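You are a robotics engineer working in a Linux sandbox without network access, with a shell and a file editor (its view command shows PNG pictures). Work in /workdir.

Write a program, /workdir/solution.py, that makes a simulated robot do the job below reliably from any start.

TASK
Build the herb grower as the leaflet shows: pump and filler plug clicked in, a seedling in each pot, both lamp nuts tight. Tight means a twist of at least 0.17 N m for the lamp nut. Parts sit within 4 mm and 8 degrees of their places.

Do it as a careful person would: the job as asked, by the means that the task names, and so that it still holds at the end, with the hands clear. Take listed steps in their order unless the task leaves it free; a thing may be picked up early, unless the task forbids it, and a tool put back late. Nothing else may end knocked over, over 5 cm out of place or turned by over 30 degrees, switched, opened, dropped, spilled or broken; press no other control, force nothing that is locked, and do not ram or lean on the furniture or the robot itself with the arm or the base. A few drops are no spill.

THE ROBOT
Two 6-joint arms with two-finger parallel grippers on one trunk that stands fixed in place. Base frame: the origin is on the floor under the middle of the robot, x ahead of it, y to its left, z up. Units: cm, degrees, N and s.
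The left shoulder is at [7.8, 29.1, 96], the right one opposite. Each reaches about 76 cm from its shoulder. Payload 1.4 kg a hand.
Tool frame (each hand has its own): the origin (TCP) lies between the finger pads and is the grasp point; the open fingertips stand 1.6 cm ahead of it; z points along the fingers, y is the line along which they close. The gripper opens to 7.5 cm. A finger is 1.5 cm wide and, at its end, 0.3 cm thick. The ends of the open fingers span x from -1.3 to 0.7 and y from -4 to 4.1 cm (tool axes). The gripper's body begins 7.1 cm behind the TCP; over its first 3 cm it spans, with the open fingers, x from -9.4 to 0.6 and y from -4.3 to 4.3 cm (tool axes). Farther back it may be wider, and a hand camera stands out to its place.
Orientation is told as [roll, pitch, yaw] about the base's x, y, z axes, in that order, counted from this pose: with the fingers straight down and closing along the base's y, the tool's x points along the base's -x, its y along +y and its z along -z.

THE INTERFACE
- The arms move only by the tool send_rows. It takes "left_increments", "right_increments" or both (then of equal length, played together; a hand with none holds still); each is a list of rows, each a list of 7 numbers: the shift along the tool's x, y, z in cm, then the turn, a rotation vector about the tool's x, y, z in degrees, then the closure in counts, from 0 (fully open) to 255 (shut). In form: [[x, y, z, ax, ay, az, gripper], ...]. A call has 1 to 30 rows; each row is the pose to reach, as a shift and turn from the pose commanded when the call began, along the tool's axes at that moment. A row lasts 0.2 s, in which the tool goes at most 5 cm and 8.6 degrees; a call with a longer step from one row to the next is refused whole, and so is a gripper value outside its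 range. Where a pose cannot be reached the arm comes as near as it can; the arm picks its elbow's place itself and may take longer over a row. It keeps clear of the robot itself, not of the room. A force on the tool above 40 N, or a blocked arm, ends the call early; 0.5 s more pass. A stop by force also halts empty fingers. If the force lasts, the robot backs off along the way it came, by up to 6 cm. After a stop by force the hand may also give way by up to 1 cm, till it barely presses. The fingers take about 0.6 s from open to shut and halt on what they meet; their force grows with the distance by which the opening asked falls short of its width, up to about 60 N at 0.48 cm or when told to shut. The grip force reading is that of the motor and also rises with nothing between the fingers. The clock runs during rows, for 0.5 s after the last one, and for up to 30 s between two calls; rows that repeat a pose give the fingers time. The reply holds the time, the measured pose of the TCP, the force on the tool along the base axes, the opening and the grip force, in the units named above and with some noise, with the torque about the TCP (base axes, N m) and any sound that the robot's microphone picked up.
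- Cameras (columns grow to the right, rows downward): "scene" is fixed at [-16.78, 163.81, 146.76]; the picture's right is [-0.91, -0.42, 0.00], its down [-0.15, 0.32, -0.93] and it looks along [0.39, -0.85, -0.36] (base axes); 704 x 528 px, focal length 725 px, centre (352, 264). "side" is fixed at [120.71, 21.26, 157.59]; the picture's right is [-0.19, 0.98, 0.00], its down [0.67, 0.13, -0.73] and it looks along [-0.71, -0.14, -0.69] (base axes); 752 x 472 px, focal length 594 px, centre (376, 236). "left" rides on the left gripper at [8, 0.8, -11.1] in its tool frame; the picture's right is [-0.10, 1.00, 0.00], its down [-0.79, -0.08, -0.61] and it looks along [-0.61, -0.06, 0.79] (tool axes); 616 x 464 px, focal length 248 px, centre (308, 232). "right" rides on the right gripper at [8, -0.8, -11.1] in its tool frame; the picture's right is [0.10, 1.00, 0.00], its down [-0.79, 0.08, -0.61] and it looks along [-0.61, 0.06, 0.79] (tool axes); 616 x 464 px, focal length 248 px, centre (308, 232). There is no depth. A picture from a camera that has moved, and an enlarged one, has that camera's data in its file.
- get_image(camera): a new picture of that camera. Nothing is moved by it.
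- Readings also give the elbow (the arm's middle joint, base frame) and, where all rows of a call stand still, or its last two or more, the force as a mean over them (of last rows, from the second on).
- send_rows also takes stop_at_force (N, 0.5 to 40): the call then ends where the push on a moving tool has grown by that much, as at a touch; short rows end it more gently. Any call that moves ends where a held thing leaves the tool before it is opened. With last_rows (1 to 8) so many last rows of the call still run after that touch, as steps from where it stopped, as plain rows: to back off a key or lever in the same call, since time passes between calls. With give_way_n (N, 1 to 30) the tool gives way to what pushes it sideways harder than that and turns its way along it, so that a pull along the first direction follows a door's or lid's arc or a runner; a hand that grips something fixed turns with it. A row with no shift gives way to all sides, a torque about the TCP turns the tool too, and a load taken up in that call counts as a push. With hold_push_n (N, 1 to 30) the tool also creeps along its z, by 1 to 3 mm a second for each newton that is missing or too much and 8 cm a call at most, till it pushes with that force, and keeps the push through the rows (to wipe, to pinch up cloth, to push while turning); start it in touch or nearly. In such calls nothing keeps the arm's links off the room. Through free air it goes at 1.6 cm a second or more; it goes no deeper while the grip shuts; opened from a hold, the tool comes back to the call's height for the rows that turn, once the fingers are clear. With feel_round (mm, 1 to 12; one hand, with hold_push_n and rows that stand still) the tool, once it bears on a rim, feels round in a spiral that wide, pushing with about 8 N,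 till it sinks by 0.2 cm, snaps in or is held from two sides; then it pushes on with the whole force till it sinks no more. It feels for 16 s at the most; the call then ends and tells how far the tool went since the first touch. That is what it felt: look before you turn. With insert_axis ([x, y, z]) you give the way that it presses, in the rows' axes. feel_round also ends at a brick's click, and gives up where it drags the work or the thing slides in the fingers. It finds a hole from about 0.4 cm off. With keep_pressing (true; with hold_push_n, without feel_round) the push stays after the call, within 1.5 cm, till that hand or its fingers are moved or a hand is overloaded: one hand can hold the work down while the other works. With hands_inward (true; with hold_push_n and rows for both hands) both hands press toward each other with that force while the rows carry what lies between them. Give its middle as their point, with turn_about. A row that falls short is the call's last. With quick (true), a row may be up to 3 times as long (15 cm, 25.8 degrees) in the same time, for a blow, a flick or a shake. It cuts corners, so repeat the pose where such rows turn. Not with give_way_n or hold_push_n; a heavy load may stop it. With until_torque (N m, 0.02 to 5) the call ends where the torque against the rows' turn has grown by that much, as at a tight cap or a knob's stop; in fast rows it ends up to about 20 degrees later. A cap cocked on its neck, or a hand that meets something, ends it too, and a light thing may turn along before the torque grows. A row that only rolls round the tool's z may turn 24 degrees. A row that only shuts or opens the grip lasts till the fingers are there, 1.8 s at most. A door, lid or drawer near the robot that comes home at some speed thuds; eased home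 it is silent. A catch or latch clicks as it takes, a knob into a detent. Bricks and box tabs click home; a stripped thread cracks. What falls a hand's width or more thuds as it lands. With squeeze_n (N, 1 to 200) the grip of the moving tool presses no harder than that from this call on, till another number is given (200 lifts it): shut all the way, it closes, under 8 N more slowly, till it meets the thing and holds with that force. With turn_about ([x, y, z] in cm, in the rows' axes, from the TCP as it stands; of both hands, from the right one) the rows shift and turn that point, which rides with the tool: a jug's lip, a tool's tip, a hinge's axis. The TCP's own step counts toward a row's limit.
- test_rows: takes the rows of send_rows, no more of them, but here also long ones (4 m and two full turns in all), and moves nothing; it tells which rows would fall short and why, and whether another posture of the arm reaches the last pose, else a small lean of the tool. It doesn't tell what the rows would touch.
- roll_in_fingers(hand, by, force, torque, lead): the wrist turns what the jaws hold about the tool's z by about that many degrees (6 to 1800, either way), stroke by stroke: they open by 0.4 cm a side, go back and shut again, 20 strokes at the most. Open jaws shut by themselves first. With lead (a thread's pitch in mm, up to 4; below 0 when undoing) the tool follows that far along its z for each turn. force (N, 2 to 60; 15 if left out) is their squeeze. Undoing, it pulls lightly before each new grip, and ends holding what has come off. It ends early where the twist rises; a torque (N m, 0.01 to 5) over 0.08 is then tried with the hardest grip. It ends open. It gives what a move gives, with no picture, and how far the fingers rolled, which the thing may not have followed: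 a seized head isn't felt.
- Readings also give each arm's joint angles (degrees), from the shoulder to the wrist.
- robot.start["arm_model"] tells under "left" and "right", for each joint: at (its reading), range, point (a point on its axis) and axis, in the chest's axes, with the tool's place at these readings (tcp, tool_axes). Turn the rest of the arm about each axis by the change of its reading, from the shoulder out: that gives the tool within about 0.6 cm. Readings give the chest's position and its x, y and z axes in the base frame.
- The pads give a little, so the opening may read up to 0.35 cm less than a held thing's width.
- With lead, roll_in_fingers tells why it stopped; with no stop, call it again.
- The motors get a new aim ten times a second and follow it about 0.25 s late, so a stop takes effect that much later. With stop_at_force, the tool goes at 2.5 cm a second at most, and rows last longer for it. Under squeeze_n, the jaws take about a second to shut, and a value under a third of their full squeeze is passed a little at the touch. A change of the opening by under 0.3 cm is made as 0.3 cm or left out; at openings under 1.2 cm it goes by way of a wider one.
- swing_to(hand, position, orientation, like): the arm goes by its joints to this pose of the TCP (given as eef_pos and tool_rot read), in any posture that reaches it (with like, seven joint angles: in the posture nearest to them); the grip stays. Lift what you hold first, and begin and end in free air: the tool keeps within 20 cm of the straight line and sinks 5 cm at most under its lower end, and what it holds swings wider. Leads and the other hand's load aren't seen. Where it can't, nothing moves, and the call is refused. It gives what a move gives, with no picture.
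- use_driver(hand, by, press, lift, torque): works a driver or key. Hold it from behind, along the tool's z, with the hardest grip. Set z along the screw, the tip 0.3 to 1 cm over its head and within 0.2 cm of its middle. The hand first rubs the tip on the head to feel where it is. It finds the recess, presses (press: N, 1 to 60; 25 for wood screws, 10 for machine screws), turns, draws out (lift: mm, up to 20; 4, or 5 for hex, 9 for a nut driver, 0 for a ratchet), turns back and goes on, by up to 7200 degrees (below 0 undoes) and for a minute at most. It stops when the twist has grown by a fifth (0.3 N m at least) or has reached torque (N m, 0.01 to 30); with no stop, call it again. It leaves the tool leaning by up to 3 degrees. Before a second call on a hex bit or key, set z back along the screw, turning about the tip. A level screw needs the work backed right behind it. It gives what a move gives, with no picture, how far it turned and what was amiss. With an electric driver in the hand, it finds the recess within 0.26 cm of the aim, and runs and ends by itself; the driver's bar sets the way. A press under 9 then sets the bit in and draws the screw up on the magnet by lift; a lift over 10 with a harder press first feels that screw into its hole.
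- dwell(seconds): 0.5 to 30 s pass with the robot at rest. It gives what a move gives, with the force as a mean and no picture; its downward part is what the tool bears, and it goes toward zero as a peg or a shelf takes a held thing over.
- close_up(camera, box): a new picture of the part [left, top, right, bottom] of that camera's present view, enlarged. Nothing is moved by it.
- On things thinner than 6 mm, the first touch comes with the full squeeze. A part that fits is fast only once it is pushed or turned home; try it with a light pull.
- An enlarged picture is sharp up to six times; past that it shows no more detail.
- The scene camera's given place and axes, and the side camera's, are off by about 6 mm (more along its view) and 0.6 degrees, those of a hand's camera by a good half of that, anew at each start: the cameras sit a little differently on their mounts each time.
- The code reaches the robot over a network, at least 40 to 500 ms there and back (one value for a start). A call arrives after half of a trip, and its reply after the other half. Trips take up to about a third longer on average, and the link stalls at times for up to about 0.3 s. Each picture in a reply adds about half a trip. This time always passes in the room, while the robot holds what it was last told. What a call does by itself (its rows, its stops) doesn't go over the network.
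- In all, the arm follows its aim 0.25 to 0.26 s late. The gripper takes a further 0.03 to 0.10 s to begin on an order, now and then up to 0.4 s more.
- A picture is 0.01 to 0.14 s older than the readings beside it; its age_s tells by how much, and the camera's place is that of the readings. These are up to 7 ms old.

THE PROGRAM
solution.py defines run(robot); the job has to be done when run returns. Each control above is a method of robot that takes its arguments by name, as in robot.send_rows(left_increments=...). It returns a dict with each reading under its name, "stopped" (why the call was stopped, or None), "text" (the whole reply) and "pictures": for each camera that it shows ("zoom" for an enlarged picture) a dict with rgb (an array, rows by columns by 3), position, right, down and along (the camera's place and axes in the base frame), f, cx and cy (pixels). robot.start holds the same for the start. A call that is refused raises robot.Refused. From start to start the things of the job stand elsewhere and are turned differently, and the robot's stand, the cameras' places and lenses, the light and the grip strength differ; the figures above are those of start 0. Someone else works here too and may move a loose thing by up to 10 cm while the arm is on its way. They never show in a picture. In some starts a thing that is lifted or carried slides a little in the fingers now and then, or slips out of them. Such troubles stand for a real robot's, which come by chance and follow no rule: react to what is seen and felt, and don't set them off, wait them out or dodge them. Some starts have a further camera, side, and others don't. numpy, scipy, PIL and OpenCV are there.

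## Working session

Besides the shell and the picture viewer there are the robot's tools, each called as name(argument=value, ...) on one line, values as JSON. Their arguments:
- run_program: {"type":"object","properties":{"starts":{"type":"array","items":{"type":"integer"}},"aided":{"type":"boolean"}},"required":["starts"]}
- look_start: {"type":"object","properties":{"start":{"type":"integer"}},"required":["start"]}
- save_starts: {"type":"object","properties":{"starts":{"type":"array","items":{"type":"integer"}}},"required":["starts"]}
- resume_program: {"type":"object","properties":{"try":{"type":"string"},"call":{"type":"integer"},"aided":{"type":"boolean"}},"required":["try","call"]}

Start 0 reads:
time: 0.0
left_eef_pos: [29.18, 16.19, 98.03]
left_tool_rot: [-0.3, 0.2, -0.1]
left_ft_force: [-0.7, 0.5, -0.8]
left_moment: [-0.02, -0.01, 0.0]
left_grip_width: 7.5
left_grip_force: 0.1
left_joint angles: [26.4, 7.9, 0.0, 96.2, 76.0, 89.6, 26.3]
left_elbow: [11.0, 27.5, 122.21]
right_eef_pos: [26.3, -46.08, 97.76]
right_tool_rot: [-0.4, 0.1, -0.1]
right_ft_force: [-0.6, -0.8, 0.5]
right_moment: [0.04, -0.01, 0.04]
right_grip_width: 7.5
right_grip_force: 0.0
right_joint angles: [-32.8, 4.8, 0.0, 100.1, 74.9, 90.4, -32.7]
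right_elbow: [9.5, -32.31, 122.31]
chest position: [-0.0, -0.0, 95.99]
chest axes: [[1.0, -0.0002, 0.0], [0.0002, 1.0, 0.0], [0.0, 0.0, 1.0]]
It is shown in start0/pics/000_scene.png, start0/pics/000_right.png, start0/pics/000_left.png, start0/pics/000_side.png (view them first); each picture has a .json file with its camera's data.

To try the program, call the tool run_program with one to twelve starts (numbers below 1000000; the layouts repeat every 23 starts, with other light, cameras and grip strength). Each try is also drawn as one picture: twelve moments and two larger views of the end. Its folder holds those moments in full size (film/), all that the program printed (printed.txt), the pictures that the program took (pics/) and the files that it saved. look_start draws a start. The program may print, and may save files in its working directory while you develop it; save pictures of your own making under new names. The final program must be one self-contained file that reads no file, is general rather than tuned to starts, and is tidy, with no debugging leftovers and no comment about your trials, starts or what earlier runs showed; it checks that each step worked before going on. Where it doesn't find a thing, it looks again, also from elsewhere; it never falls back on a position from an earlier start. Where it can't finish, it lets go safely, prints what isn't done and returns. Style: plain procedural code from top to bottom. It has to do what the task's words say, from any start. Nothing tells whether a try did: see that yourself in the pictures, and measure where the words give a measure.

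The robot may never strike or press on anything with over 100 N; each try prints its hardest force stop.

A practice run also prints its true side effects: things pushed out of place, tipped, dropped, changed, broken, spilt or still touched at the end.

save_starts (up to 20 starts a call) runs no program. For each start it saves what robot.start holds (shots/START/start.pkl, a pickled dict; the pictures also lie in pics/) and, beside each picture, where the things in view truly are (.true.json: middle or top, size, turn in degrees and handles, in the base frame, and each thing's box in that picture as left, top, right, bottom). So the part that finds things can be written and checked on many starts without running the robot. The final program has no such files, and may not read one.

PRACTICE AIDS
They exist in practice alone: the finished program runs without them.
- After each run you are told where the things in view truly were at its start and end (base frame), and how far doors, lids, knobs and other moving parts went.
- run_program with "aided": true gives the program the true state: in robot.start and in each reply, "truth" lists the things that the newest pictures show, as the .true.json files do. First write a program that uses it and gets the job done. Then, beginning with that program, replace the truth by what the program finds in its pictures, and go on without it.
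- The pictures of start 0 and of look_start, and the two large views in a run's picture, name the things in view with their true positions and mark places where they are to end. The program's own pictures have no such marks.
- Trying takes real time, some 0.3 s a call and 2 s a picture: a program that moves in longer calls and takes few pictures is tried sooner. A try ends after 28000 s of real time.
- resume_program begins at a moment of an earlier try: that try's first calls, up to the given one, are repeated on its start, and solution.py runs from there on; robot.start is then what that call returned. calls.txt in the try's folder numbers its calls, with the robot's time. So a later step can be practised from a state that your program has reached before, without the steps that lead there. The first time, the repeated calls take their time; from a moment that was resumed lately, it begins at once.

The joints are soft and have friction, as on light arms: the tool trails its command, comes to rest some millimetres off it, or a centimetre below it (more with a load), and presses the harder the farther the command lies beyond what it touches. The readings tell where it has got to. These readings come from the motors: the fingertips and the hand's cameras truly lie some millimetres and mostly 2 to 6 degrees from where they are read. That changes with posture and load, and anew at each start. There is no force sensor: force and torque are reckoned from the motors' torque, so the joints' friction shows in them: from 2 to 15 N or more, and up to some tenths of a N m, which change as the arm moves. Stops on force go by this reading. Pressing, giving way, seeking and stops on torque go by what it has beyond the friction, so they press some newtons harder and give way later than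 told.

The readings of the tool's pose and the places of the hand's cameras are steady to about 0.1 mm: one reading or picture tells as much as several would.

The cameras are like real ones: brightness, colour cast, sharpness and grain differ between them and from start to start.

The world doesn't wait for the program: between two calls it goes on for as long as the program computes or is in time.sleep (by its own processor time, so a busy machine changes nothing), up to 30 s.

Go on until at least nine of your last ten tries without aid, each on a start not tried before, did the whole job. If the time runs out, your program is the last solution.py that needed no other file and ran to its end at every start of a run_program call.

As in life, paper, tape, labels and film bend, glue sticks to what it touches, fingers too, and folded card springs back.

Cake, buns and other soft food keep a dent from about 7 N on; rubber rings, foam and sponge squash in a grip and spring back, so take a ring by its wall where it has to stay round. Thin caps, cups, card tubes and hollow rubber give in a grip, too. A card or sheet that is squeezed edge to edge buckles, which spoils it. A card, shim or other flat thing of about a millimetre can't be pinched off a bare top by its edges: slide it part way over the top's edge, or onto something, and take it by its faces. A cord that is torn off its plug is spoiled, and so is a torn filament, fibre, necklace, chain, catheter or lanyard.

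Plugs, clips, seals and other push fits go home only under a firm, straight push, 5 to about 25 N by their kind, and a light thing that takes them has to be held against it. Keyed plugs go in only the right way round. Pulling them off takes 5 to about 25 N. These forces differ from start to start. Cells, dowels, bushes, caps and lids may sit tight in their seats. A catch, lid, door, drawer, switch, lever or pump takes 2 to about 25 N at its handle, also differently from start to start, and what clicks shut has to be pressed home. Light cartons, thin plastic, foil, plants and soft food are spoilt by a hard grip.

```bash
cd /workdir && ls -laR . | head -50 && for f in start0/pics/*.json; do echo $f; cat $f; echo; done; nproc; free -g; python3 -c "import cv2, numpy, scipy; print(cv2.__version__, numpy.__version__, scipy.__version__)"
```

```text
.:
total 16
drwxr-xr-x  4 agent agent 4096 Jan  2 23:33 .
drwxr-xr-x 22 root  root  4096 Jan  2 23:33 ..
drwxr-xr-x  2 agent agent 4096 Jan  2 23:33 pics
drwxr-xr-x  3 agent agent 4096 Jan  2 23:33 start0

./pics:
total 8
drwxr-xr-x 2 agent agent 4096 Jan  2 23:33 .
drwxr-xr-x 4 agent agent 4096 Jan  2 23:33 ..

./start0:
total 12
drwxr-xr-x 3 agent agent 4096 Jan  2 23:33 .
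drwxr-xr-x 4 agent agent 4096 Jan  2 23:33 ..
drwxr-xr-x 2 agent agent 4096 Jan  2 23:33 pics

./start0/pics:
total 2040
drwxr-xr-x 2 agent agent   4096 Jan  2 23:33 .
drwxr-xr-x 3 agent agent   4096 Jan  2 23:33 ..
-rw-r--r-- 1 agent agent    198 Jan  1  1970 000_left.json
-rw-r--r-- 1 agent agent 479035 Jan  1  1970 000_left.png
-rw-r--r-- 1 agent agent    196 Jan  1  1970 000_right.json
-rw-r--r-- 1 agent agent 414672 Jan  1  1970 000_right.png
-rw-r--r-- 1 agent agent    197 Jan  1  1970 000_scene.json
-rw-r--r-- 1 agent agent 604104 Jan  1  1970 000_scene.png
-rw-r--r-- 1 agent agent    196 Jan  1  1970 000_side.json
-rw-r--r-- 1 agent agent 560524 Jan  1  1970 000_side.png
start0/pics/000_left.json
{"position": [21.23, 17.02, 109.16], "right": [0.0992, 0.9951, -0.0065], "down": [0.7886, -0.0747, 0.6104], "along": [0.6069, -0.0656, -0.7921], "f": 247.5, "cx": 308.0, "cy": 232.0, "age_s": 0.097}
start0/pics/000_right.json
{"position": [18.38, -46.77, 108.88], "right": [-0.0955, 0.9954, -0.0074], "down": [0.7883, 0.0802, 0.61], "along": [0.6078, 0.0523, -0.7924], "f": 247.5, "cx": 308.0, "cy": 232.0, "age_s": 0.076}
start0/pics/000_scene.json
{"position": [-16.78, 163.81, 146.76], "right": [-0.9088, -0.4173, 0.0], "down": [-0.1485, 0.3234, -0.9346], "along": [0.39, -0.8493, -0.3558], "f": 725.3, "cx": 352.0, "cy": 264.0, "age_s": 0.068}
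start0/pics/000_side.json
{"position": [120.71, 21.26, 157.59], "right": [-0.1868, 0.9824, 0.0], "down": [0.6737, 0.1281, -0.7278], "along": [-0.715, -0.1359, -0.6858], "f": 593.7, "cx": 376.0, "cy": 236.0, "age_s": 0.089}
2
               total        used        free      shared  buff/cache   available
Mem:               3           0           3           0           0           3
Swap:              0           0           0
4.12.0 2.3.5 1.16.1
```

View /workdir/start0/pics/000_scene.png

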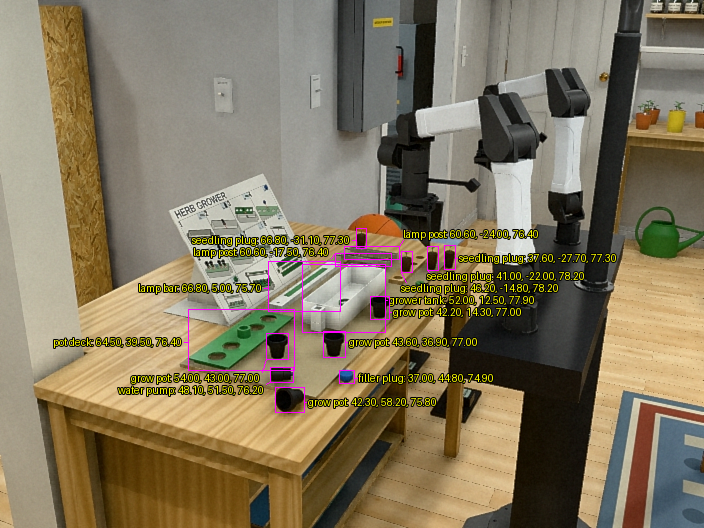

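View /workdir/start0/pics/000_side.png

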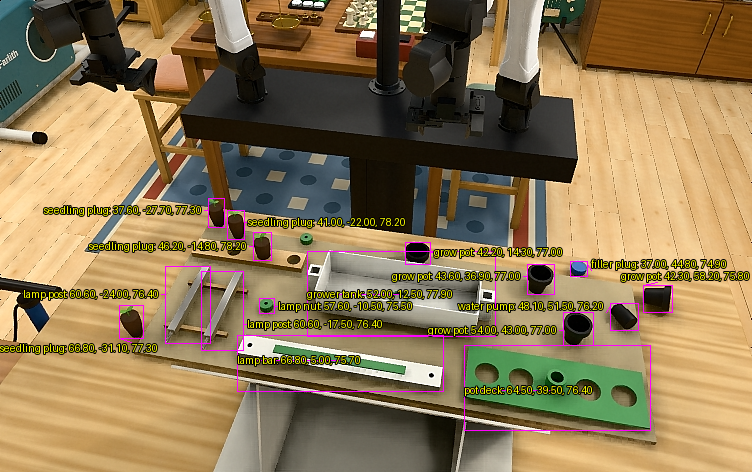

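View /workdir/start0/pics/000_left.png

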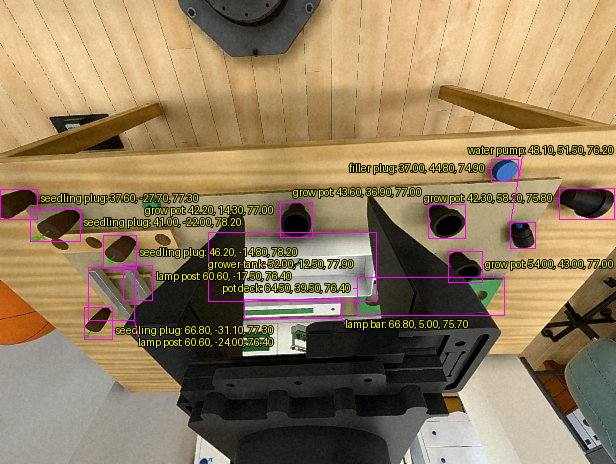

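View /workdir/start0/pics/000_right.png

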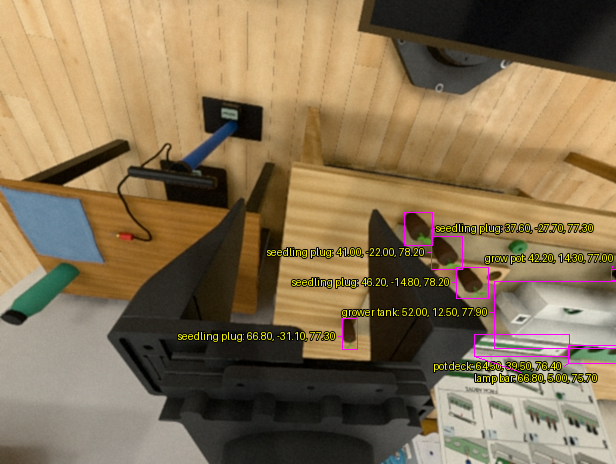

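save_starts(starts=[0,1,2,3,4,5,6,7,8,9,10,11,12,13,14,15,16,17,18,19])

```text
shots/0: start.pkl, pics/000_scene.true.json, pics/000_right.true.json, pics/000_left.true.json, pics/000_side.true.json
shots/1: start.pkl, pics/000_scene.true.json, pics/000_right.true.json, pics/000_left.true.json, pics/000_side.true.json
shots/2: start.pkl, pics/000_scene.true.json, pics/000_right.true.json, pics/000_left.true.json, pics/000_side.true.json
shots/3: start.pkl, pics/000_scene.true.json, pics/000_right.true.json, pics/000_left.true.json, pics/000_side.true.json
shots/4: start.pkl, pics/000_scene.true.json, pics/000_right.true.json, pics/000_left.true.json, pics/000_side.true.json
shots/5: start.pkl, pics/000_scene.true.json, pics/000_right.true.json, pics/000_left.true.json, pics/000_side.true.json
shots/6: start.pkl, pics/000_scene.true.json, pics/000_right.true.json, pics/000_left.true.json, pics/000_side.true.json
shots/7: start.pkl, pics/000_scene.true.json, pics/000_right.true.json, pics/000_left.true.json, pics/000_side.true.json
shots/8: start.pkl, pics/000_scene.true.json, pics/000_right.true.json, pics/000_left.true.json, pics/000_side.true.json
shots/9: start.pkl, pics/000_scene.true.json, pics/000_right.true.json, pics/000_left.true.json, pics/000_side.true.json
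shots/10: start.pkl, pics/000_scene.true.json, pics/000_right.true.json, pics/000_left.true.json, pics/000_side.true.json
shots/11: start.pkl, pics/000_scene.true.json, pics/000_right.true.json, pics/000_left.true.json, pics/000_side.true.json
shots/12: start.pkl, pics/000_scene.true.json, pics/000_right.true.json, pics/000_left.true.json, pics/000_side.true.json
shots/13: start.pkl, pics/000_scene.true.json, pics/000_right.true.json, pics/000_left.true.json, pics/000_side.true.json
shots/14: start.pkl, pics/000_scene.true.json, pics/000_right.true.json, pics/000_left.true.json, pics/000_side.true.json
shots/15: start.pkl, pics/000_scene.true.json, pics/000_right.true.json, pics/000_left.true.json, pics/000_side.true.json
shots/16: start.pkl, pics/000_scene.true.json, pics/000_right.true.json, pics/000_left.true.json, pics/000_side.true.json
shots/17: start.pkl, pics/000_scene.true.json, pics/000_right.true.json, pics/000_left.true.json, pics/000_side.true.json
shots/18: start.pkl, pics/000_scene.true.json, pics/000_right.true.json, pics/000_left.true.json, pics/000_side.true.json
shots/19: start.pkl, pics/000_scene.true.json, pics/000_right.true.json, pics/000_left.true.json, pics/000_side.true.json
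```

save_starts(starts=[20,21,22,23,24,25,46,47])

```text
shots/20: start.pkl, pics/000_scene.true.json, pics/000_right.true.json, pics/000_left.true.json, pics/000_side.true.json
shots/21: start.pkl, pics/000_scene.true.json, pics/000_right.true.json, pics/000_left.true.json, pics/000_side.true.json
shots/22: start.pkl, pics/000_scene.true.json, pics/000_right.true.json, pics/000_left.true.json, pics/000_side.true.json
shots/23: start.pkl, pics/000_scene.true.json, pics/000_right.true.json, pics/000_left.true.json, pics/000_side.true.json
shots/24: start.pkl, pics/000_scene.true.json, pics/000_right.true.json, pics/000_left.true.json, pics/000_side.true.json
shots/25: start.pkl, pics/000_scene.true.json, pics/000_right.true.json, pics/000_left.true.json, pics/000_side.true.json
shots/46: start.pkl, pics/000_scene.true.json, pics/000_right.true.json, pics/000_left.true.json, pics/000_side.true.json
shots/47: start.pkl, pics/000_scene.true.json, pics/000_right.true.json, pics/000_left.true.json, pics/000_side.true.json
```

```bash
cd /workdir && ls shots/0 shots/0/pics; cat shots/0/pics/000_side.true.json; echo; python3 -c "
import pickle
d=pickle.load(open('shots/0/start.pkl','rb'))
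for k,v in d.items():
    if k=='pictures':
        for c,p in v.items(): print(c,{a:(b if a!='rgb' else b.shape) for a,b in p.items()})
    else: print(k,':',v)
"
```

```text
shots/0:
pics
start.pkl

shots/0/pics:
000_left.json
000_left.png
000_left.true.json
000_right.json
000_right.png
000_right.true.json
000_scene.json
000_scene.png
000_scene.true.json
000_side.json
000_side.png
000_side.true.json
{"time_s": 0.0, "things": [{"name": "grower tank", "centre": [52.0, 12.5, 77.9], "size": [32.8, 10.0, 6.0], "yaw": -90.0, "tilt": 0, "foot_top_z": [74.9, 80.9], "box": [307, 251, 495, 336]}, {"name": "pot deck", "centre": [64.5, 39.5, 76.4], "size": [27.8, 10.0, 3.1], "yaw": -90.0, "tilt": 0, "foot_top_z": [74.9, 78.0], "box": [464, 345, 650, 430]}, {"name": "grow pot", "centre": [42.3, 58.2, 75.8], "size": [4.6, 4.4, 4.3], "yaw": 177.0, "tilt": 75, "foot_top_z": [72.3, 79.4], "box": [643, 285, 672, 312]}, {"name": "seedling plug", "centre": [41.0, -22.0, 78.2], "size": [3.0, 3.0, 6.7], "yaw": -85.0, "tilt": 0, "foot_top_z": [74.9, 81.6], "box": [227, 210, 244, 239]}, {"name": "grow pot", "centre": [54.0, 43.0, 77.0], "size": [4.6, 4.4, 4.3], "yaw": -90.0, "tilt": 0, "foot_top_z": [74.9, 79.2], "box": [563, 312, 593, 345]}, {"name": "seedling plug", "centre": [46.2, -14.8, 78.2], "size": [3.0, 3.0, 6.7], "yaw": -53.0, "tilt": 0, "foot_top_z": [74.9, 81.6], "box": [253, 232, 271, 260]}, {"name": "grow pot", "centre": [43.6, 36.9, 77.0], "size": [4.6, 4.4, 4.3], "yaw": -158.0, "tilt": 0, "foot_top_z": [74.9, 79.2], "box": [527, 264, 554, 294]}, {"name": "seedling plug", "centre": [37.6, -27.7, 77.3], "size": [3.0, 3.0, 6.7], "yaw": -103.0, "tilt": 0, "foot_top_z": [74.0, 80.7], "box": [208, 198, 224, 227]}, {"name": "grow pot", "centre": [42.2, 14.3, 77.0], "size": [4.6, 4.4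, 4.3], "yaw": -91.0, "tilt": 0, "foot_top_z": [74.9, 79.2], "box": [405, 242, 430, 264]}, {"name": "seedling plug", "centre": [66.8, -31.1, 77.3], "size": [3.0, 3.0, 6.7], "yaw": -44.0, "tilt": 0, "foot_top_z": [74.0, 80.7], "box": [119, 305, 143, 338]}, {"name": "lamp post", "centre": [60.6, -17.5, 76.4], "size": [1.4, 1.4, 17.2], "yaw": -90.0, "tilt": 90, "foot_top_z": [75.7, 77.1], "box": [201, 271, 243, 350]}, {"name": "lamp post", "centre": [60.6, -24.0, 76.4], "size": [1.4, 1.4, 17.2], "yaw": -90.0, "tilt": 90, "foot_top_z": [75.7, 77.1], "box": [165, 266, 210, 343]}, {"name": "lamp bar", "centre": [66.8, 5.0, 75.7], "size": [33.6, 3.8, 1.6], "yaw": -90.0, "tilt": 0, "foot_top_z": [74.9, 76.5], "box": [237, 335, 443, 391]}, {"name": "water pump", "centre": [48.1, 51.5, 76.2], "size": [2.8, 2.8, 4.5], "yaw": -147.0, "tilt": 92, "foot_top_z": [74.7, 77.7], "box": [610, 303, 638, 330]}, {"name": "filler plug", "centre": [37.0, 44.8, 74.9], "size": [3.0, 3.0, 1.8], "yaw": 141.0, "tilt": 0, "foot_top_z": [74.0, 75.8], "box": [570, 261, 587, 276]}, {"name": "lamp nut", "centre": [57.6, -10.5, 75.5], "size": [2.5, 2.4, 1.2], "yaw": -115.0, "tilt": 0, "foot_top_z": [74.9, 76.1], "box": [259, 298, 274, 313]}]}
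stopped : None
text : time: 0.0
left_eef_pos: [29.18, 16.19, 98.03]
left_tool_rot: [-0.3, 0.2, -0.1]
left_ft_force: [-0.7, 0.5, -0.8]
left_moment: [-0.02, -0.01, 0.0]
left_grip_width: 7.5
left_grip_force: 0.1
left_joint angles: [26.4, 7.9, 0.0, 96.2, 76.0, 89.6, 26.3]
left_elbow: [11.0, 27.5, 122.21]
right_eef_pos: [26.3, -46.08, 97.76]
right_tool_rot: [-0.4, 0.1, -0.1]
right_ft_force: [-0.6, -0.8, 0.5]
right_moment: [0.04, -0.01, 0.04]
right_grip_width: 7.5
right_grip_force: 0.0
right_joint angles: [-32.8, 4.8, 0.0, 100.1, 74.9, 90.4, -32.7]
right_elbow: [9.5, -32.31, 122.31]
chest position: [-0.0, -0.0, 95.99]
chest axes: [[1.0, -0.0002, 0.0], [0.0002, 1.0, 0.0], [0.0, 0.0, 1.0]]
time : 0.0
left_eef_pos : [29.18, 16.19, 98.03]
left_tool_rot : [-0.3, 0.2, -0.1]
left_ft_force : [-0.7, 0.5, -0.8]
left_moment : [-0.02, -0.01, 0.0]
left_grip_width : 7.5
left_grip_force : 0.1
left_joint angles : [26.4, 7.9, 0.0, 96.2, 76.0, 89.6, 26.3]
left_elbow : [11.0, 27.5, 122.21]
right_eef_pos : [26.3, -46.08, 97.76]
right_tool_rot : [-0.4, 0.1, -0.1]
right_ft_force : [-0.6, -0.8, 0.5]
right_moment : [0.04, -0.01, 0.04]
right_grip_width : 7.5
right_grip_force : 0.0
right_joint angles : [-32.8, 4.8, 0.0, 100.1, 74.9, 90.4, -32.7]
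right_elbow : [9.5, -32.31, 122.31]
chest position : [-0.0, -0.0, 95.99]
chest axes : [[1.0, -0.0002, 0.0], [0.0002, 1.0, 0.0], [0.0, 0.0, 1.0]]
scene {'position': array([-16.78, 163.81, 146.76]), 'right': array([-0.9088, -0.4173,  0.    ]), 'down': array([-0.1485,  0.3234, -0.9346]), 'along': array([ 0.39  , -0.8493, -0.3558]), 'f': 725.3, 'cx': 352.0, 'cy': 264.0, 'age_s': 0.068, 'rgb': (528, 704, 3)}
right {'position': array([ 18.38, -46.77, 108.88]), 'right': array([-0.0955,  0.9954, -0.0074]), 'down': array([0.7883, 0.0802, 0.61  ]), 'along': array([ 0.6078,  0.0523, -0.7924]), 'f': 247.5, 'cx': 308.0, 'cy': 232.0, 'age_s': 0.076, 'rgb': (464, 616, 3)}
left {'position': array([ 21.23,  17.02, 109.16]), 'right': array([ 0.0992,  0.9951, -0.0065]), 'down': array([ 0.7886, -0.0747,  0.6104]), 'along': array([ 0.6069, -0.0656, -0.7921]), 'f': 247.5, 'cx': 308.0, 'cy': 232.0, 'age_s': 0.097, 'rgb': (464, 616, 3)}
side {'position': array([120.71,  21.26, 157.59]), 'right': array([-0.1868,  0.9824,  0.    ]), 'down': array([ 0.6737,  0.1281, -0.7278]), 'along': array([-0.715 , -0.1359, -0.6858]), 'f': 593.7, 'cx': 376.0, 'cy': 236.0, 'age_s': 0.089, 'rgb': (472, 752, 3)}
arm_model : {'left': {'at': [26.41, 7.87, 0.0, 96.16, 75.99, 89.63, 26.32], 'range': [[-148.0, 173.0], [-88.0, 118.0], [0.0, 0.0], [2.0, 175.0], [-88.0, 88.0], [2.0, 178.0], [-118.0, 118.0]], 'point': [[6.0, 30.0, -4.09], [7.79, 29.11, 0.0], [7.79, 29.11, 0.0], [11.03, 27.5, 26.15], [33.62, 16.28, 26.03], [37.16, 14.53, 18.63], [33.61, 16.27, 15.1]], 'axis': [[0.0, 0.0, -1.0], [0.4448, 0.8957, 0.0], [0.0, 0.0, 0.0], [0.4448, 0.8957, 0.0], [0.4448, 0.8957, 0.0], [0.8957, -0.4448, -0.0003], [0.0031, 0.0057, 1.0]], 'slides': [False, False, False, False, False, False, False], 'tcp': [29.17, 16.2, 2.02], 'tool_axes':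 [[-1.0, 0.0015, 0.0031], [0.0015, 1.0, -0.0057], [-0.0031, -0.0057, -1.0]]}, 'right': {'at': [-32.83, 4.82, 0.0, 100.15, 74.91, 90.42, -32.75], 'range': [[-148.0, 173.0], [-88.0, 118.0], [0.0, 0.0], [2.0, 175.0], [-88.0, 88.0], [2.0, 178.0], [-118.0, 118.0]], 'point': [[6.0, -30.0, -4.09], [7.68, -31.08, 0.0], [7.68, -31.08, 0.0], [9.54, -32.28, 26.31], [30.74, -45.95, 25.78], [34.07, -48.11, 18.39], [30.74, -45.99, 14.85]], 'axis': [[0.0, 0.0, 1.0], [0.5421, 0.8403, 0.0], [0.0, 0.0, 0.0], [0.5421, 0.8403, 0.0], [0.5421, 0.8403, 0.0], [-0.8403, 0.5421, -0.0022], [-0.0021, -0.0074, -1.0]], 'slides': [False, False, False, False, False, False, False], 'tcp': [26.31, -46.08, 1.76], 'tool_axes': [[-1.0, 0.0014, 0.0021], [0.0014, 1.0, -0.0074], [-0.0021, -0.0074, -1.0]]}}
```

look_start(start=1)

```text
time: 0.0
left_eef_pos: [28.36, 43.44, 97.82]
left_tool_rot: [0.6, 0.2, 0.1]
left_ft_force: [0.4, 0.1, 0.6]
left_moment: [0.03, 0.0, -0.01]
left_grip_width: 7.5
left_grip_force: 0.1
left_joint angles: [-26.3, 5.8, 0.0, 98.9, 75.2, 90.7, -26.2]
left_elbow: [10.2, 32.11, 122.27]
right_eef_pos: [32.15, -22.96, 98.0]
right_tool_rot: [0.4, -0.1, -0.1]
right_ft_force: [0.6, -0.3, 0.0]
right_moment: [0.01, 0.01, 0.0]
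right_grip_width: 7.5
right_grip_force: 0.1
right_joint angles: [12.8, 8.8, 0.0, 95.1, 75.9, 89.7, 12.8]
right_elbow: [11.88, -28.7, 122.09]
chest position: [0.0, 0.0, 95.99]
chest axes: [[1.0, -0.0002, 0.0], [0.0002, 1.0, 0.0], [0.0, 0.0, 1.0]]
pictures: runs/003_start1/pics/000_scene.png, runs/003_start1/pics/000_right.png, runs/003_start1/pics/000_left.png, runs/003_start1/pics/000_side.png
```

```bash
cd /workdir && mkdir -p tmp dev && cat > dev/truths.py <<'E'
import json,glob,sys,pickle,os
import numpy as np
def things(s):
    out={}
    for f in sorted(glob.glob(f'/workdir/shots/{s}/pics/*.true.json')):
        for t in json.load(open(f))['things']:
            out[(t['name'],tuple(t['centre']))]=t
    return sorted(out.values(),key=lambda t:t['name'])
if __name__=='__main__':
  for s in sys.argv[1:]:
    d=pickle.load(open(f'shots/{s}/start.pkl','rb'))
    print('==',s,list(d['pictures']),d['left_eef_pos'],d['right_eef_pos'],d['chest position'])
    for t in things(s):
        print('  ',t['name'],t['centre'],t['size'],t['yaw'],t['tilt'],t['foot_top_z'],{k:v for k,v in t.items() if k not in('name','centre','size','yaw','tilt','foot_top_z','box')} or '')
E
python3 dev/truths.py 0 1 2 3 4 23 46
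```

```text
== 0 ['scene', 'right', 'left', 'side'] [29.18, 16.19, 98.03] [26.3, -46.08, 97.76] [-0.0, -0.0, 95.99]
   filler plug [37.0, 44.8, 74.9] [3.0, 3.0, 1.8] 141.0 0 [74.0, 75.8] 
   grow pot [42.3, 58.2, 75.8] [4.6, 4.4, 4.3] 177.0 75 [72.3, 79.4] 
   grow pot [54.0, 43.0, 77.0] [4.6, 4.4, 4.3] -90.0 0 [74.9, 79.2] 
   grow pot [43.6, 36.9, 77.0] [4.6, 4.4, 4.3] -158.0 0 [74.9, 79.2] 
   grow pot [42.2, 14.3, 77.0] [4.6, 4.4, 4.3] -91.0 0 [74.9, 79.2] 
   grower tank [52.0, 12.5, 77.9] [32.8, 10.0, 6.0] -90.0 0 [74.9, 80.9] 
   lamp bar [66.8, 5.0, 75.7] [33.6, 3.8, 1.6] -90.0 0 [74.9, 76.5] 
   lamp nut [57.6, -10.5, 75.5] [2.5, 2.4, 1.2] -115.0 0 [74.9, 76.1] 
   lamp post [60.6, -17.5, 76.4] [1.4, 1.4, 17.2] -90.0 90 [75.7, 77.1] 
   lamp post [60.6, -24.0, 76.4] [1.4, 1.4, 17.2] -90.0 90 [75.7, 77.1] 
   pot deck [64.5, 39.5, 76.4] [27.8, 10.0, 3.1] -90.0 0 [74.9, 78.0] 
   seedling plug [41.0, -22.0, 78.2] [3.0, 3.0, 6.7] -85.0 0 [74.9, 81.6] 
   seedling plug [46.2, -14.8, 78.2] [3.0, 3.0, 6.7] -53.0 0 [74.9, 81.6] 
   seedling plug [37.6, -27.7, 77.3] [3.0, 3.0, 6.7] -103.0 0 [74.0, 80.7] 
   seedling plug [66.8, -31.1, 77.3] [3.0, 3.0, 6.7] -44.0 0 [74.0, 80.7] 
   water pump [48.1, 51.5, 76.2] [2.8, 2.8, 4.5] -147.0 92 [74.7, 77.7] 
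== 1 ['scene', 'right', 'left', 'side'] [28.36, 43.44, 97.82] [32.15, -22.96, 98.0] [0.0, 0.0, 95.99]
   filler plug [50.2, 42.5, 75.8] [3.0, 3.0, 1.8] 123.0 0 [74.9, 76.7] 
   grow pot [40.5, 56.1, 76.1] [4.6, 4.4, 4.3] 127.0 0 [74.0, 78.3] 
   grow pot [35.4, 42.0, 75.8] [4.6, 4.4, 4.3] -111.0 75 [72.3, 79.4] 
   grow pot [35.0, 19.2, 75.8] [4.6, 4.4, 4.3] -141.0 75 [72.5, 79.2] 
   grow pot [39.2, 30.0, 77.0] [4.6, 4.4, 4.3] -12.0 0 [74.9, 79.2] 
   grower tank [52.0, 7.5, 77.9] [32.8, 10.0, 6.0] -90.0 0 [74.9, 80.9] 
   lamp bar [66.8, 0.0, 75.7] [33.6, 3.8, 1.6] -90.0 0 [74.9, 76.5] 
   lamp nut [55.7, -17.3, 75.5] [2.5, 2.4, 1.2] -85.0 0 [74.9, 76.1] 
   lamp post [60.6, -22.5, 76.4] [1.4, 1.4, 17.2] -90.0 90 [75.7, 77.1] 
   lamp post [60.6, -29.0, 76.4] [1.4, 1.4, 17.2] -90.0 90 [75.7, 77.1] 
   pot deck [64.5, 34.5, 76.4] [27.8, 10.0, 3.1] -90.0 0 [74.9, 78.0] 
   seedling plug [60.1, -34.4, 78.2] [3.0, 3.0, 6.7] 38.0 0 [74.9, 81.6] 
   seedling plug [41.7, -43.4, 77.3] [3.0, 3.0, 6.7] -145.0 0 [74.0, 80.7] 
   seedling plug [37.9, -19.4, 77.3] [3.0, 3.0, 6.7] 71.0 0 [74.0, 80.7] 
   seedling plug [40.5, -33.5, 78.2] [3.0, 3.0, 6.7] 25.0 0 [74.9, 81.6] 
   water pump [59.4, 57.7, 75.3] [2.8, 2.8, 4.5] 11.0 92 [73.7, 76.9] 
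== 2 ['scene', 'right', 'left', 'side'] [28.96, 41.92, 97.91] [35.35, -25.69, 97.97] [-0.01, -0.02, 96.0]
   filler plug [44.2, 40.3, 75.8] [3.0, 3.0, 1.8] -68.0 0 [74.9, 76.7] 
   grow pot [53.4, 56.2, 76.1] [4.6, 4.4, 4.3] -54.0 0 [74.0, 78.3] 
   grow pot [53.4, 36.1, 77.0] [4.6, 4.4, 4.3] -131.0 0 [74.9, 79.2] 
   grow pot [42.6, 13.3, 77.0] [4.6, 4.4, 4.3] -62.0 0 [74.9, 79.2] 
   grow pot [40.3, 29.7, 77.0] [4.6, 4.4, 4.3] 133.0 0 [74.9, 79.2] 
   grower tank [52.0, 7.5, 77.9] [32.8, 10.0, 6.0] -90.0 0 [74.9, 80.9] 
   lamp bar [66.8, 0.0, 75.7] [33.6, 3.8, 1.6] -90.0 0 [74.9, 76.5] 
   lamp nut [49.7, -29.0, 75.5] [2.5, 2.4, 1.2] -50.0 0 [74.9, 76.1] 
   lamp post [60.6, -22.5, 76.4] [1.4, 1.4, 17.2] -90.0 90 [75.7, 77.1] 
   lamp post [60.6, -29.0, 76.4] [1.4, 1.4, 17.2] -90.0 90 [75.7, 77.1] 
   pot deck [64.5, 34.5, 76.4] [27.8, 10.0, 3.1] -90.0 0 [74.9, 78.0] 
   seedling plug [36.3, -25.8, 77.3] [3.0, 3.0, 6.7] 5.0 0 [74.0, 80.7] 
   seedling plug [56.6, -43.6, 77.3] [3.0, 3.0, 6.7] -40.0 0 [74.0, 80.7] 
   seedling plug [40.9, -39.6, 75.5] [3.0, 3.0, 6.7] 135.0 80 [73.3, 77.8] 
   seedling plug [50.8, -44.8, 77.3] [3.0, 3.0, 6.7] -175.0 0 [74.0, 80.7] 
   water pump [44.5, 52.2, 75.3] [2.8, 2.8, 4.5] 72.0 92 [73.2, 77.4] 
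== 3 ['scene', 'right', 'left', 'side'] [29.58, 40.52, 97.91] [28.81, -27.17, 102.44] [-0.0, 0.0, 96.0]
   filler plug [42.9, 39.5, 75.0] [3.0, 3.0, 1.8] -6.0 9 [73.9, 76.2] 
   grow pot [49.2, 43.7, 77.0] [4.6, 4.4, 4.3] -73.0 0 [74.9, 79.2] 
   grow pot [54.2, 33.5, 77.0] [4.6, 4.4, 4.3] 63.0 0 [74.9, 79.2] 
   grow pot [46.9, 13.7, 77.0] [4.6, 4.4, 4.3] -118.0 0 [74.9, 79.2] 
   grow pot [47.5, -2.0, 77.0] [4.6, 4.4, 4.3] -55.0 0 [74.9, 79.2] 
   grower tank [57.0, 2.5, 77.9] [32.8, 10.0, 6.0] -90.0 0 [74.9, 80.9] 
   lamp bar [71.8, -5.0, 75.7] [33.6, 3.8, 1.6] -90.0 0 [74.9, 76.5] 
   lamp nut [43.2, -28.5, 75.1] [2.5, 2.4, 1.2] 55.0 31 [73.7, 76.5] 
   lamp post [65.6, -27.5, 76.4] [1.4, 1.4, 17.2] -90.0 90 [75.7, 77.1] 
   lamp post [65.6, -34.0, 76.4] [1.4, 1.4, 17.2] -90.0 90 [75.7, 77.1] 
   pot deck [69.5, 29.5, 76.4] [27.8, 10.0, 3.1] -90.0 0 [74.9, 78.0] 
   seedling plug [55.8, -41.2, 77.3] [3.0, 3.0, 6.7] 77.0 0 [74.0, 80.7] 
   seedling plug [42.4, -20.9, 77.3] [3.0, 3.0, 6.7] 88.0 0 [74.0, 80.7] 
   seedling plug [45.4, -37.4, 78.2] [3.0, 3.0, 6.7] -164.0 0 [74.9, 81.6] 
   seedling plug [53.2, -47.7, 77.3] [3.0, 3.0, 6.7] 45.0 0 [74.0, 80.7] 
   water pump [51.8, 50.5, 75.3] [2.8, 2.8, 4.5] -66.0 92 [73.5, 77.1] 
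== 4 ['scene', 'right', 'left', 'side'] [29.06, 41.74, 97.83] [31.84, -23.55, 102.91] [-0.0, 0.01, 96.0]
   filler plug [41.4, 39.3, 75.8] [3.0, 3.0, 1.8] -17.0 0 [74.9, 76.7] 
   grow pot [44.6, 46.5, 77.0] [4.6, 4.4, 4.3] -27.0 0 [74.9, 79.2] 
   grow pot [46.9, 37.0, 77.0] [4.6, 4.4, 4.3] -83.0 0 [74.9, 79.2] 
   grow pot [34.5, 16.4, 75.8] [4.6, 4.4, 4.3] -133.0 75 [72.5, 79.2] 
   grow pot [41.1, 28.7, 77.0] [4.6, 4.4, 4.3] -135.0 0 [74.9, 79.2] 
   grower tank [52.0, 7.5, 77.9] [32.8, 10.0, 6.0] -90.0 0 [74.9, 80.9] 
   lamp bar [66.8, 0.0, 75.7] [33.6, 3.8, 1.6] -90.0 0 [74.9, 76.5] 
   lamp nut [50.3, -33.9, 75.5] [2.5, 2.4, 1.2] -179.0 0 [74.9, 76.1] 
   lamp post [60.6, -22.5, 76.4] [1.4, 1.4, 17.2] -90.0 90 [75.7, 77.1] 
   lamp post [60.6, -29.0, 76.4] [1.4, 1.4, 17.2] -90.0 90 [75.7, 77.1] 
   pot deck [64.5, 34.5, 76.4] [27.8, 10.0, 3.1] -90.0 0 [74.9, 78.0] 
   seedling plug [61.4, -40.1, 75.5] [3.0, 3.0, 6.7] 8.0 80 [72.8, 78.2] 
   seedling plug [54.9, -42.3, 77.3] [3.0, 3.0, 6.7] -169.0 0 [74.0, 80.7] 
   seedling plug [53.9, -15.5, 78.2] [3.0, 3.0, 6.7] 88.0 0 [74.9, 81.6] 
   seedling plug [49.1, -39.8, 77.3] [3.0, 3.0, 6.7] -64.0 0 [74.0, 80.7] 
   water pump [47.2, 54.7, 75.3] [2.8, 2.8, 4.5] 113.0 92 [73.6, 77.0] 
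== 23 ['scene', 'right', 'left', 'side'] [25.95, 46.4, 97.93] [26.33, -46.26, 97.8] [0.01, 0.01, 95.99]
   filler plug [37.0, 44.8, 74.9] [3.0, 3.0, 1.8] 141.0 0 [74.0, 75.8] 
   grow pot [42.3, 58.2, 75.8] [4.6, 4.4, 4.3] 177.0 75 [72.3, 79.4] 
   grow pot [54.0, 43.0, 77.0] [4.6, 4.4, 4.3] -90.0 0 [74.9, 79.2] 
   grow pot [43.6, 36.9, 77.0] [4.6, 4.4, 4.3] -158.0 0 [74.9, 79.2] 
   grow pot [42.2, 14.3, 77.0] [4.6, 4.4, 4.3] -91.0 0 [74.9, 79.2] 
   grower tank [52.0, 12.5, 77.9] [32.8, 10.0, 6.0] -90.0 0 [74.9, 80.9] 
   lamp bar [66.8, 5.0, 75.7] [33.6, 3.8, 1.6] -90.0 0 [74.9, 76.5] 
   lamp nut [57.6, -10.5, 75.5] [2.5, 2.4, 1.2] -115.0 0 [74.9, 76.1] 
   lamp post [60.6, -17.5, 76.4] [1.4, 1.4, 17.2] -90.0 90 [75.7, 77.1] 
   lamp post [60.6, -24.0, 76.4] [1.4, 1.4, 17.2] -90.0 90 [75.7, 77.1] 
   pot deck [64.5, 39.5, 76.4] [27.8, 10.0, 3.1] -90.0 0 [74.9, 78.0] 
   seedling plug [41.0, -22.0, 78.2] [3.0, 3.0, 6.7] -85.0 0 [74.9, 81.6] 
   seedling plug [46.2, -14.8, 78.2] [3.0, 3.0, 6.7] -53.0 0 [74.9, 81.6] 
   seedling plug [37.6, -27.7, 77.3] [3.0, 3.0, 6.7] -103.0 0 [74.0, 80.7] 
   seedling plug [66.8, -31.1, 77.3] [3.0, 3.0, 6.7] -44.0 0 [74.0, 80.7] 
   water pump [48.1, 51.5, 76.2] [2.8, 2.8, 4.5] -147.0 92 [74.7, 77.7] 
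== 46 ['scene', 'right', 'left', 'side'] [26.26, 46.66, 97.86] [29.92, -14.57, 98.02] [0.01, 0.01, 96.0]
   filler plug [37.0, 44.8, 74.9] [3.0, 3.0, 1.8] 141.0 0 [74.0, 75.8] 
   grow pot [42.3, 58.2, 75.8] [4.6, 4.4, 4.3] 177.0 75 [72.3, 79.4] 
   grow pot [54.0, 43.0, 77.0] [4.6, 4.4, 4.3] -90.0 0 [74.9, 79.2] 
   grow pot [43.6, 36.9, 77.0] [4.6, 4.4, 4.3] -158.0 0 [74.9, 79.2] 
   grow pot [42.2, 14.3, 77.0] [4.6, 4.4, 4.3] -91.0 0 [74.9, 79.2] 
   grower tank [52.0, 12.5, 77.9] [32.8, 10.0, 6.0] -90.0 0 [74.9, 80.9] 
   lamp bar [66.8, 5.0, 75.7] [33.6, 3.8, 1.6] -90.0 0 [74.9, 76.5] 
   lamp nut [57.6, -10.5, 75.5] [2.5, 2.4, 1.2] -115.0 0 [74.9, 76.1] 
   lamp post [60.6, -17.5, 76.4] [1.4, 1.4, 17.2] -90.0 90 [75.7, 77.1] 
   lamp post [60.6, -24.0, 76.4] [1.4, 1.4, 17.2] -90.0 90 [75.7, 77.1] 
   pot deck [64.5, 39.5, 76.4] [27.8, 10.0, 3.1] -90.0 0 [74.9, 78.0] 
   seedling plug [41.0, -22.0, 78.2] [3.0, 3.0, 6.7] -85.0 0 [74.9, 81.6] 
   seedling plug [46.2, -14.8, 78.2] [3.0, 3.0, 6.7] -53.0 0 [74.9, 81.6] 
   seedling plug [37.6, -27.7, 77.3] [3.0, 3.0, 6.7] -103.0 0 [74.0, 80.7] 
   seedling plug [66.8, -31.1, 77.3] [3.0, 3.0, 6.7] -44.0 0 [74.0, 80.7] 
   water pump [48.1, 51.5, 76.2] [2.8, 2.8, 4.5] -147.0 92 [74.7, 77.7] 
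```

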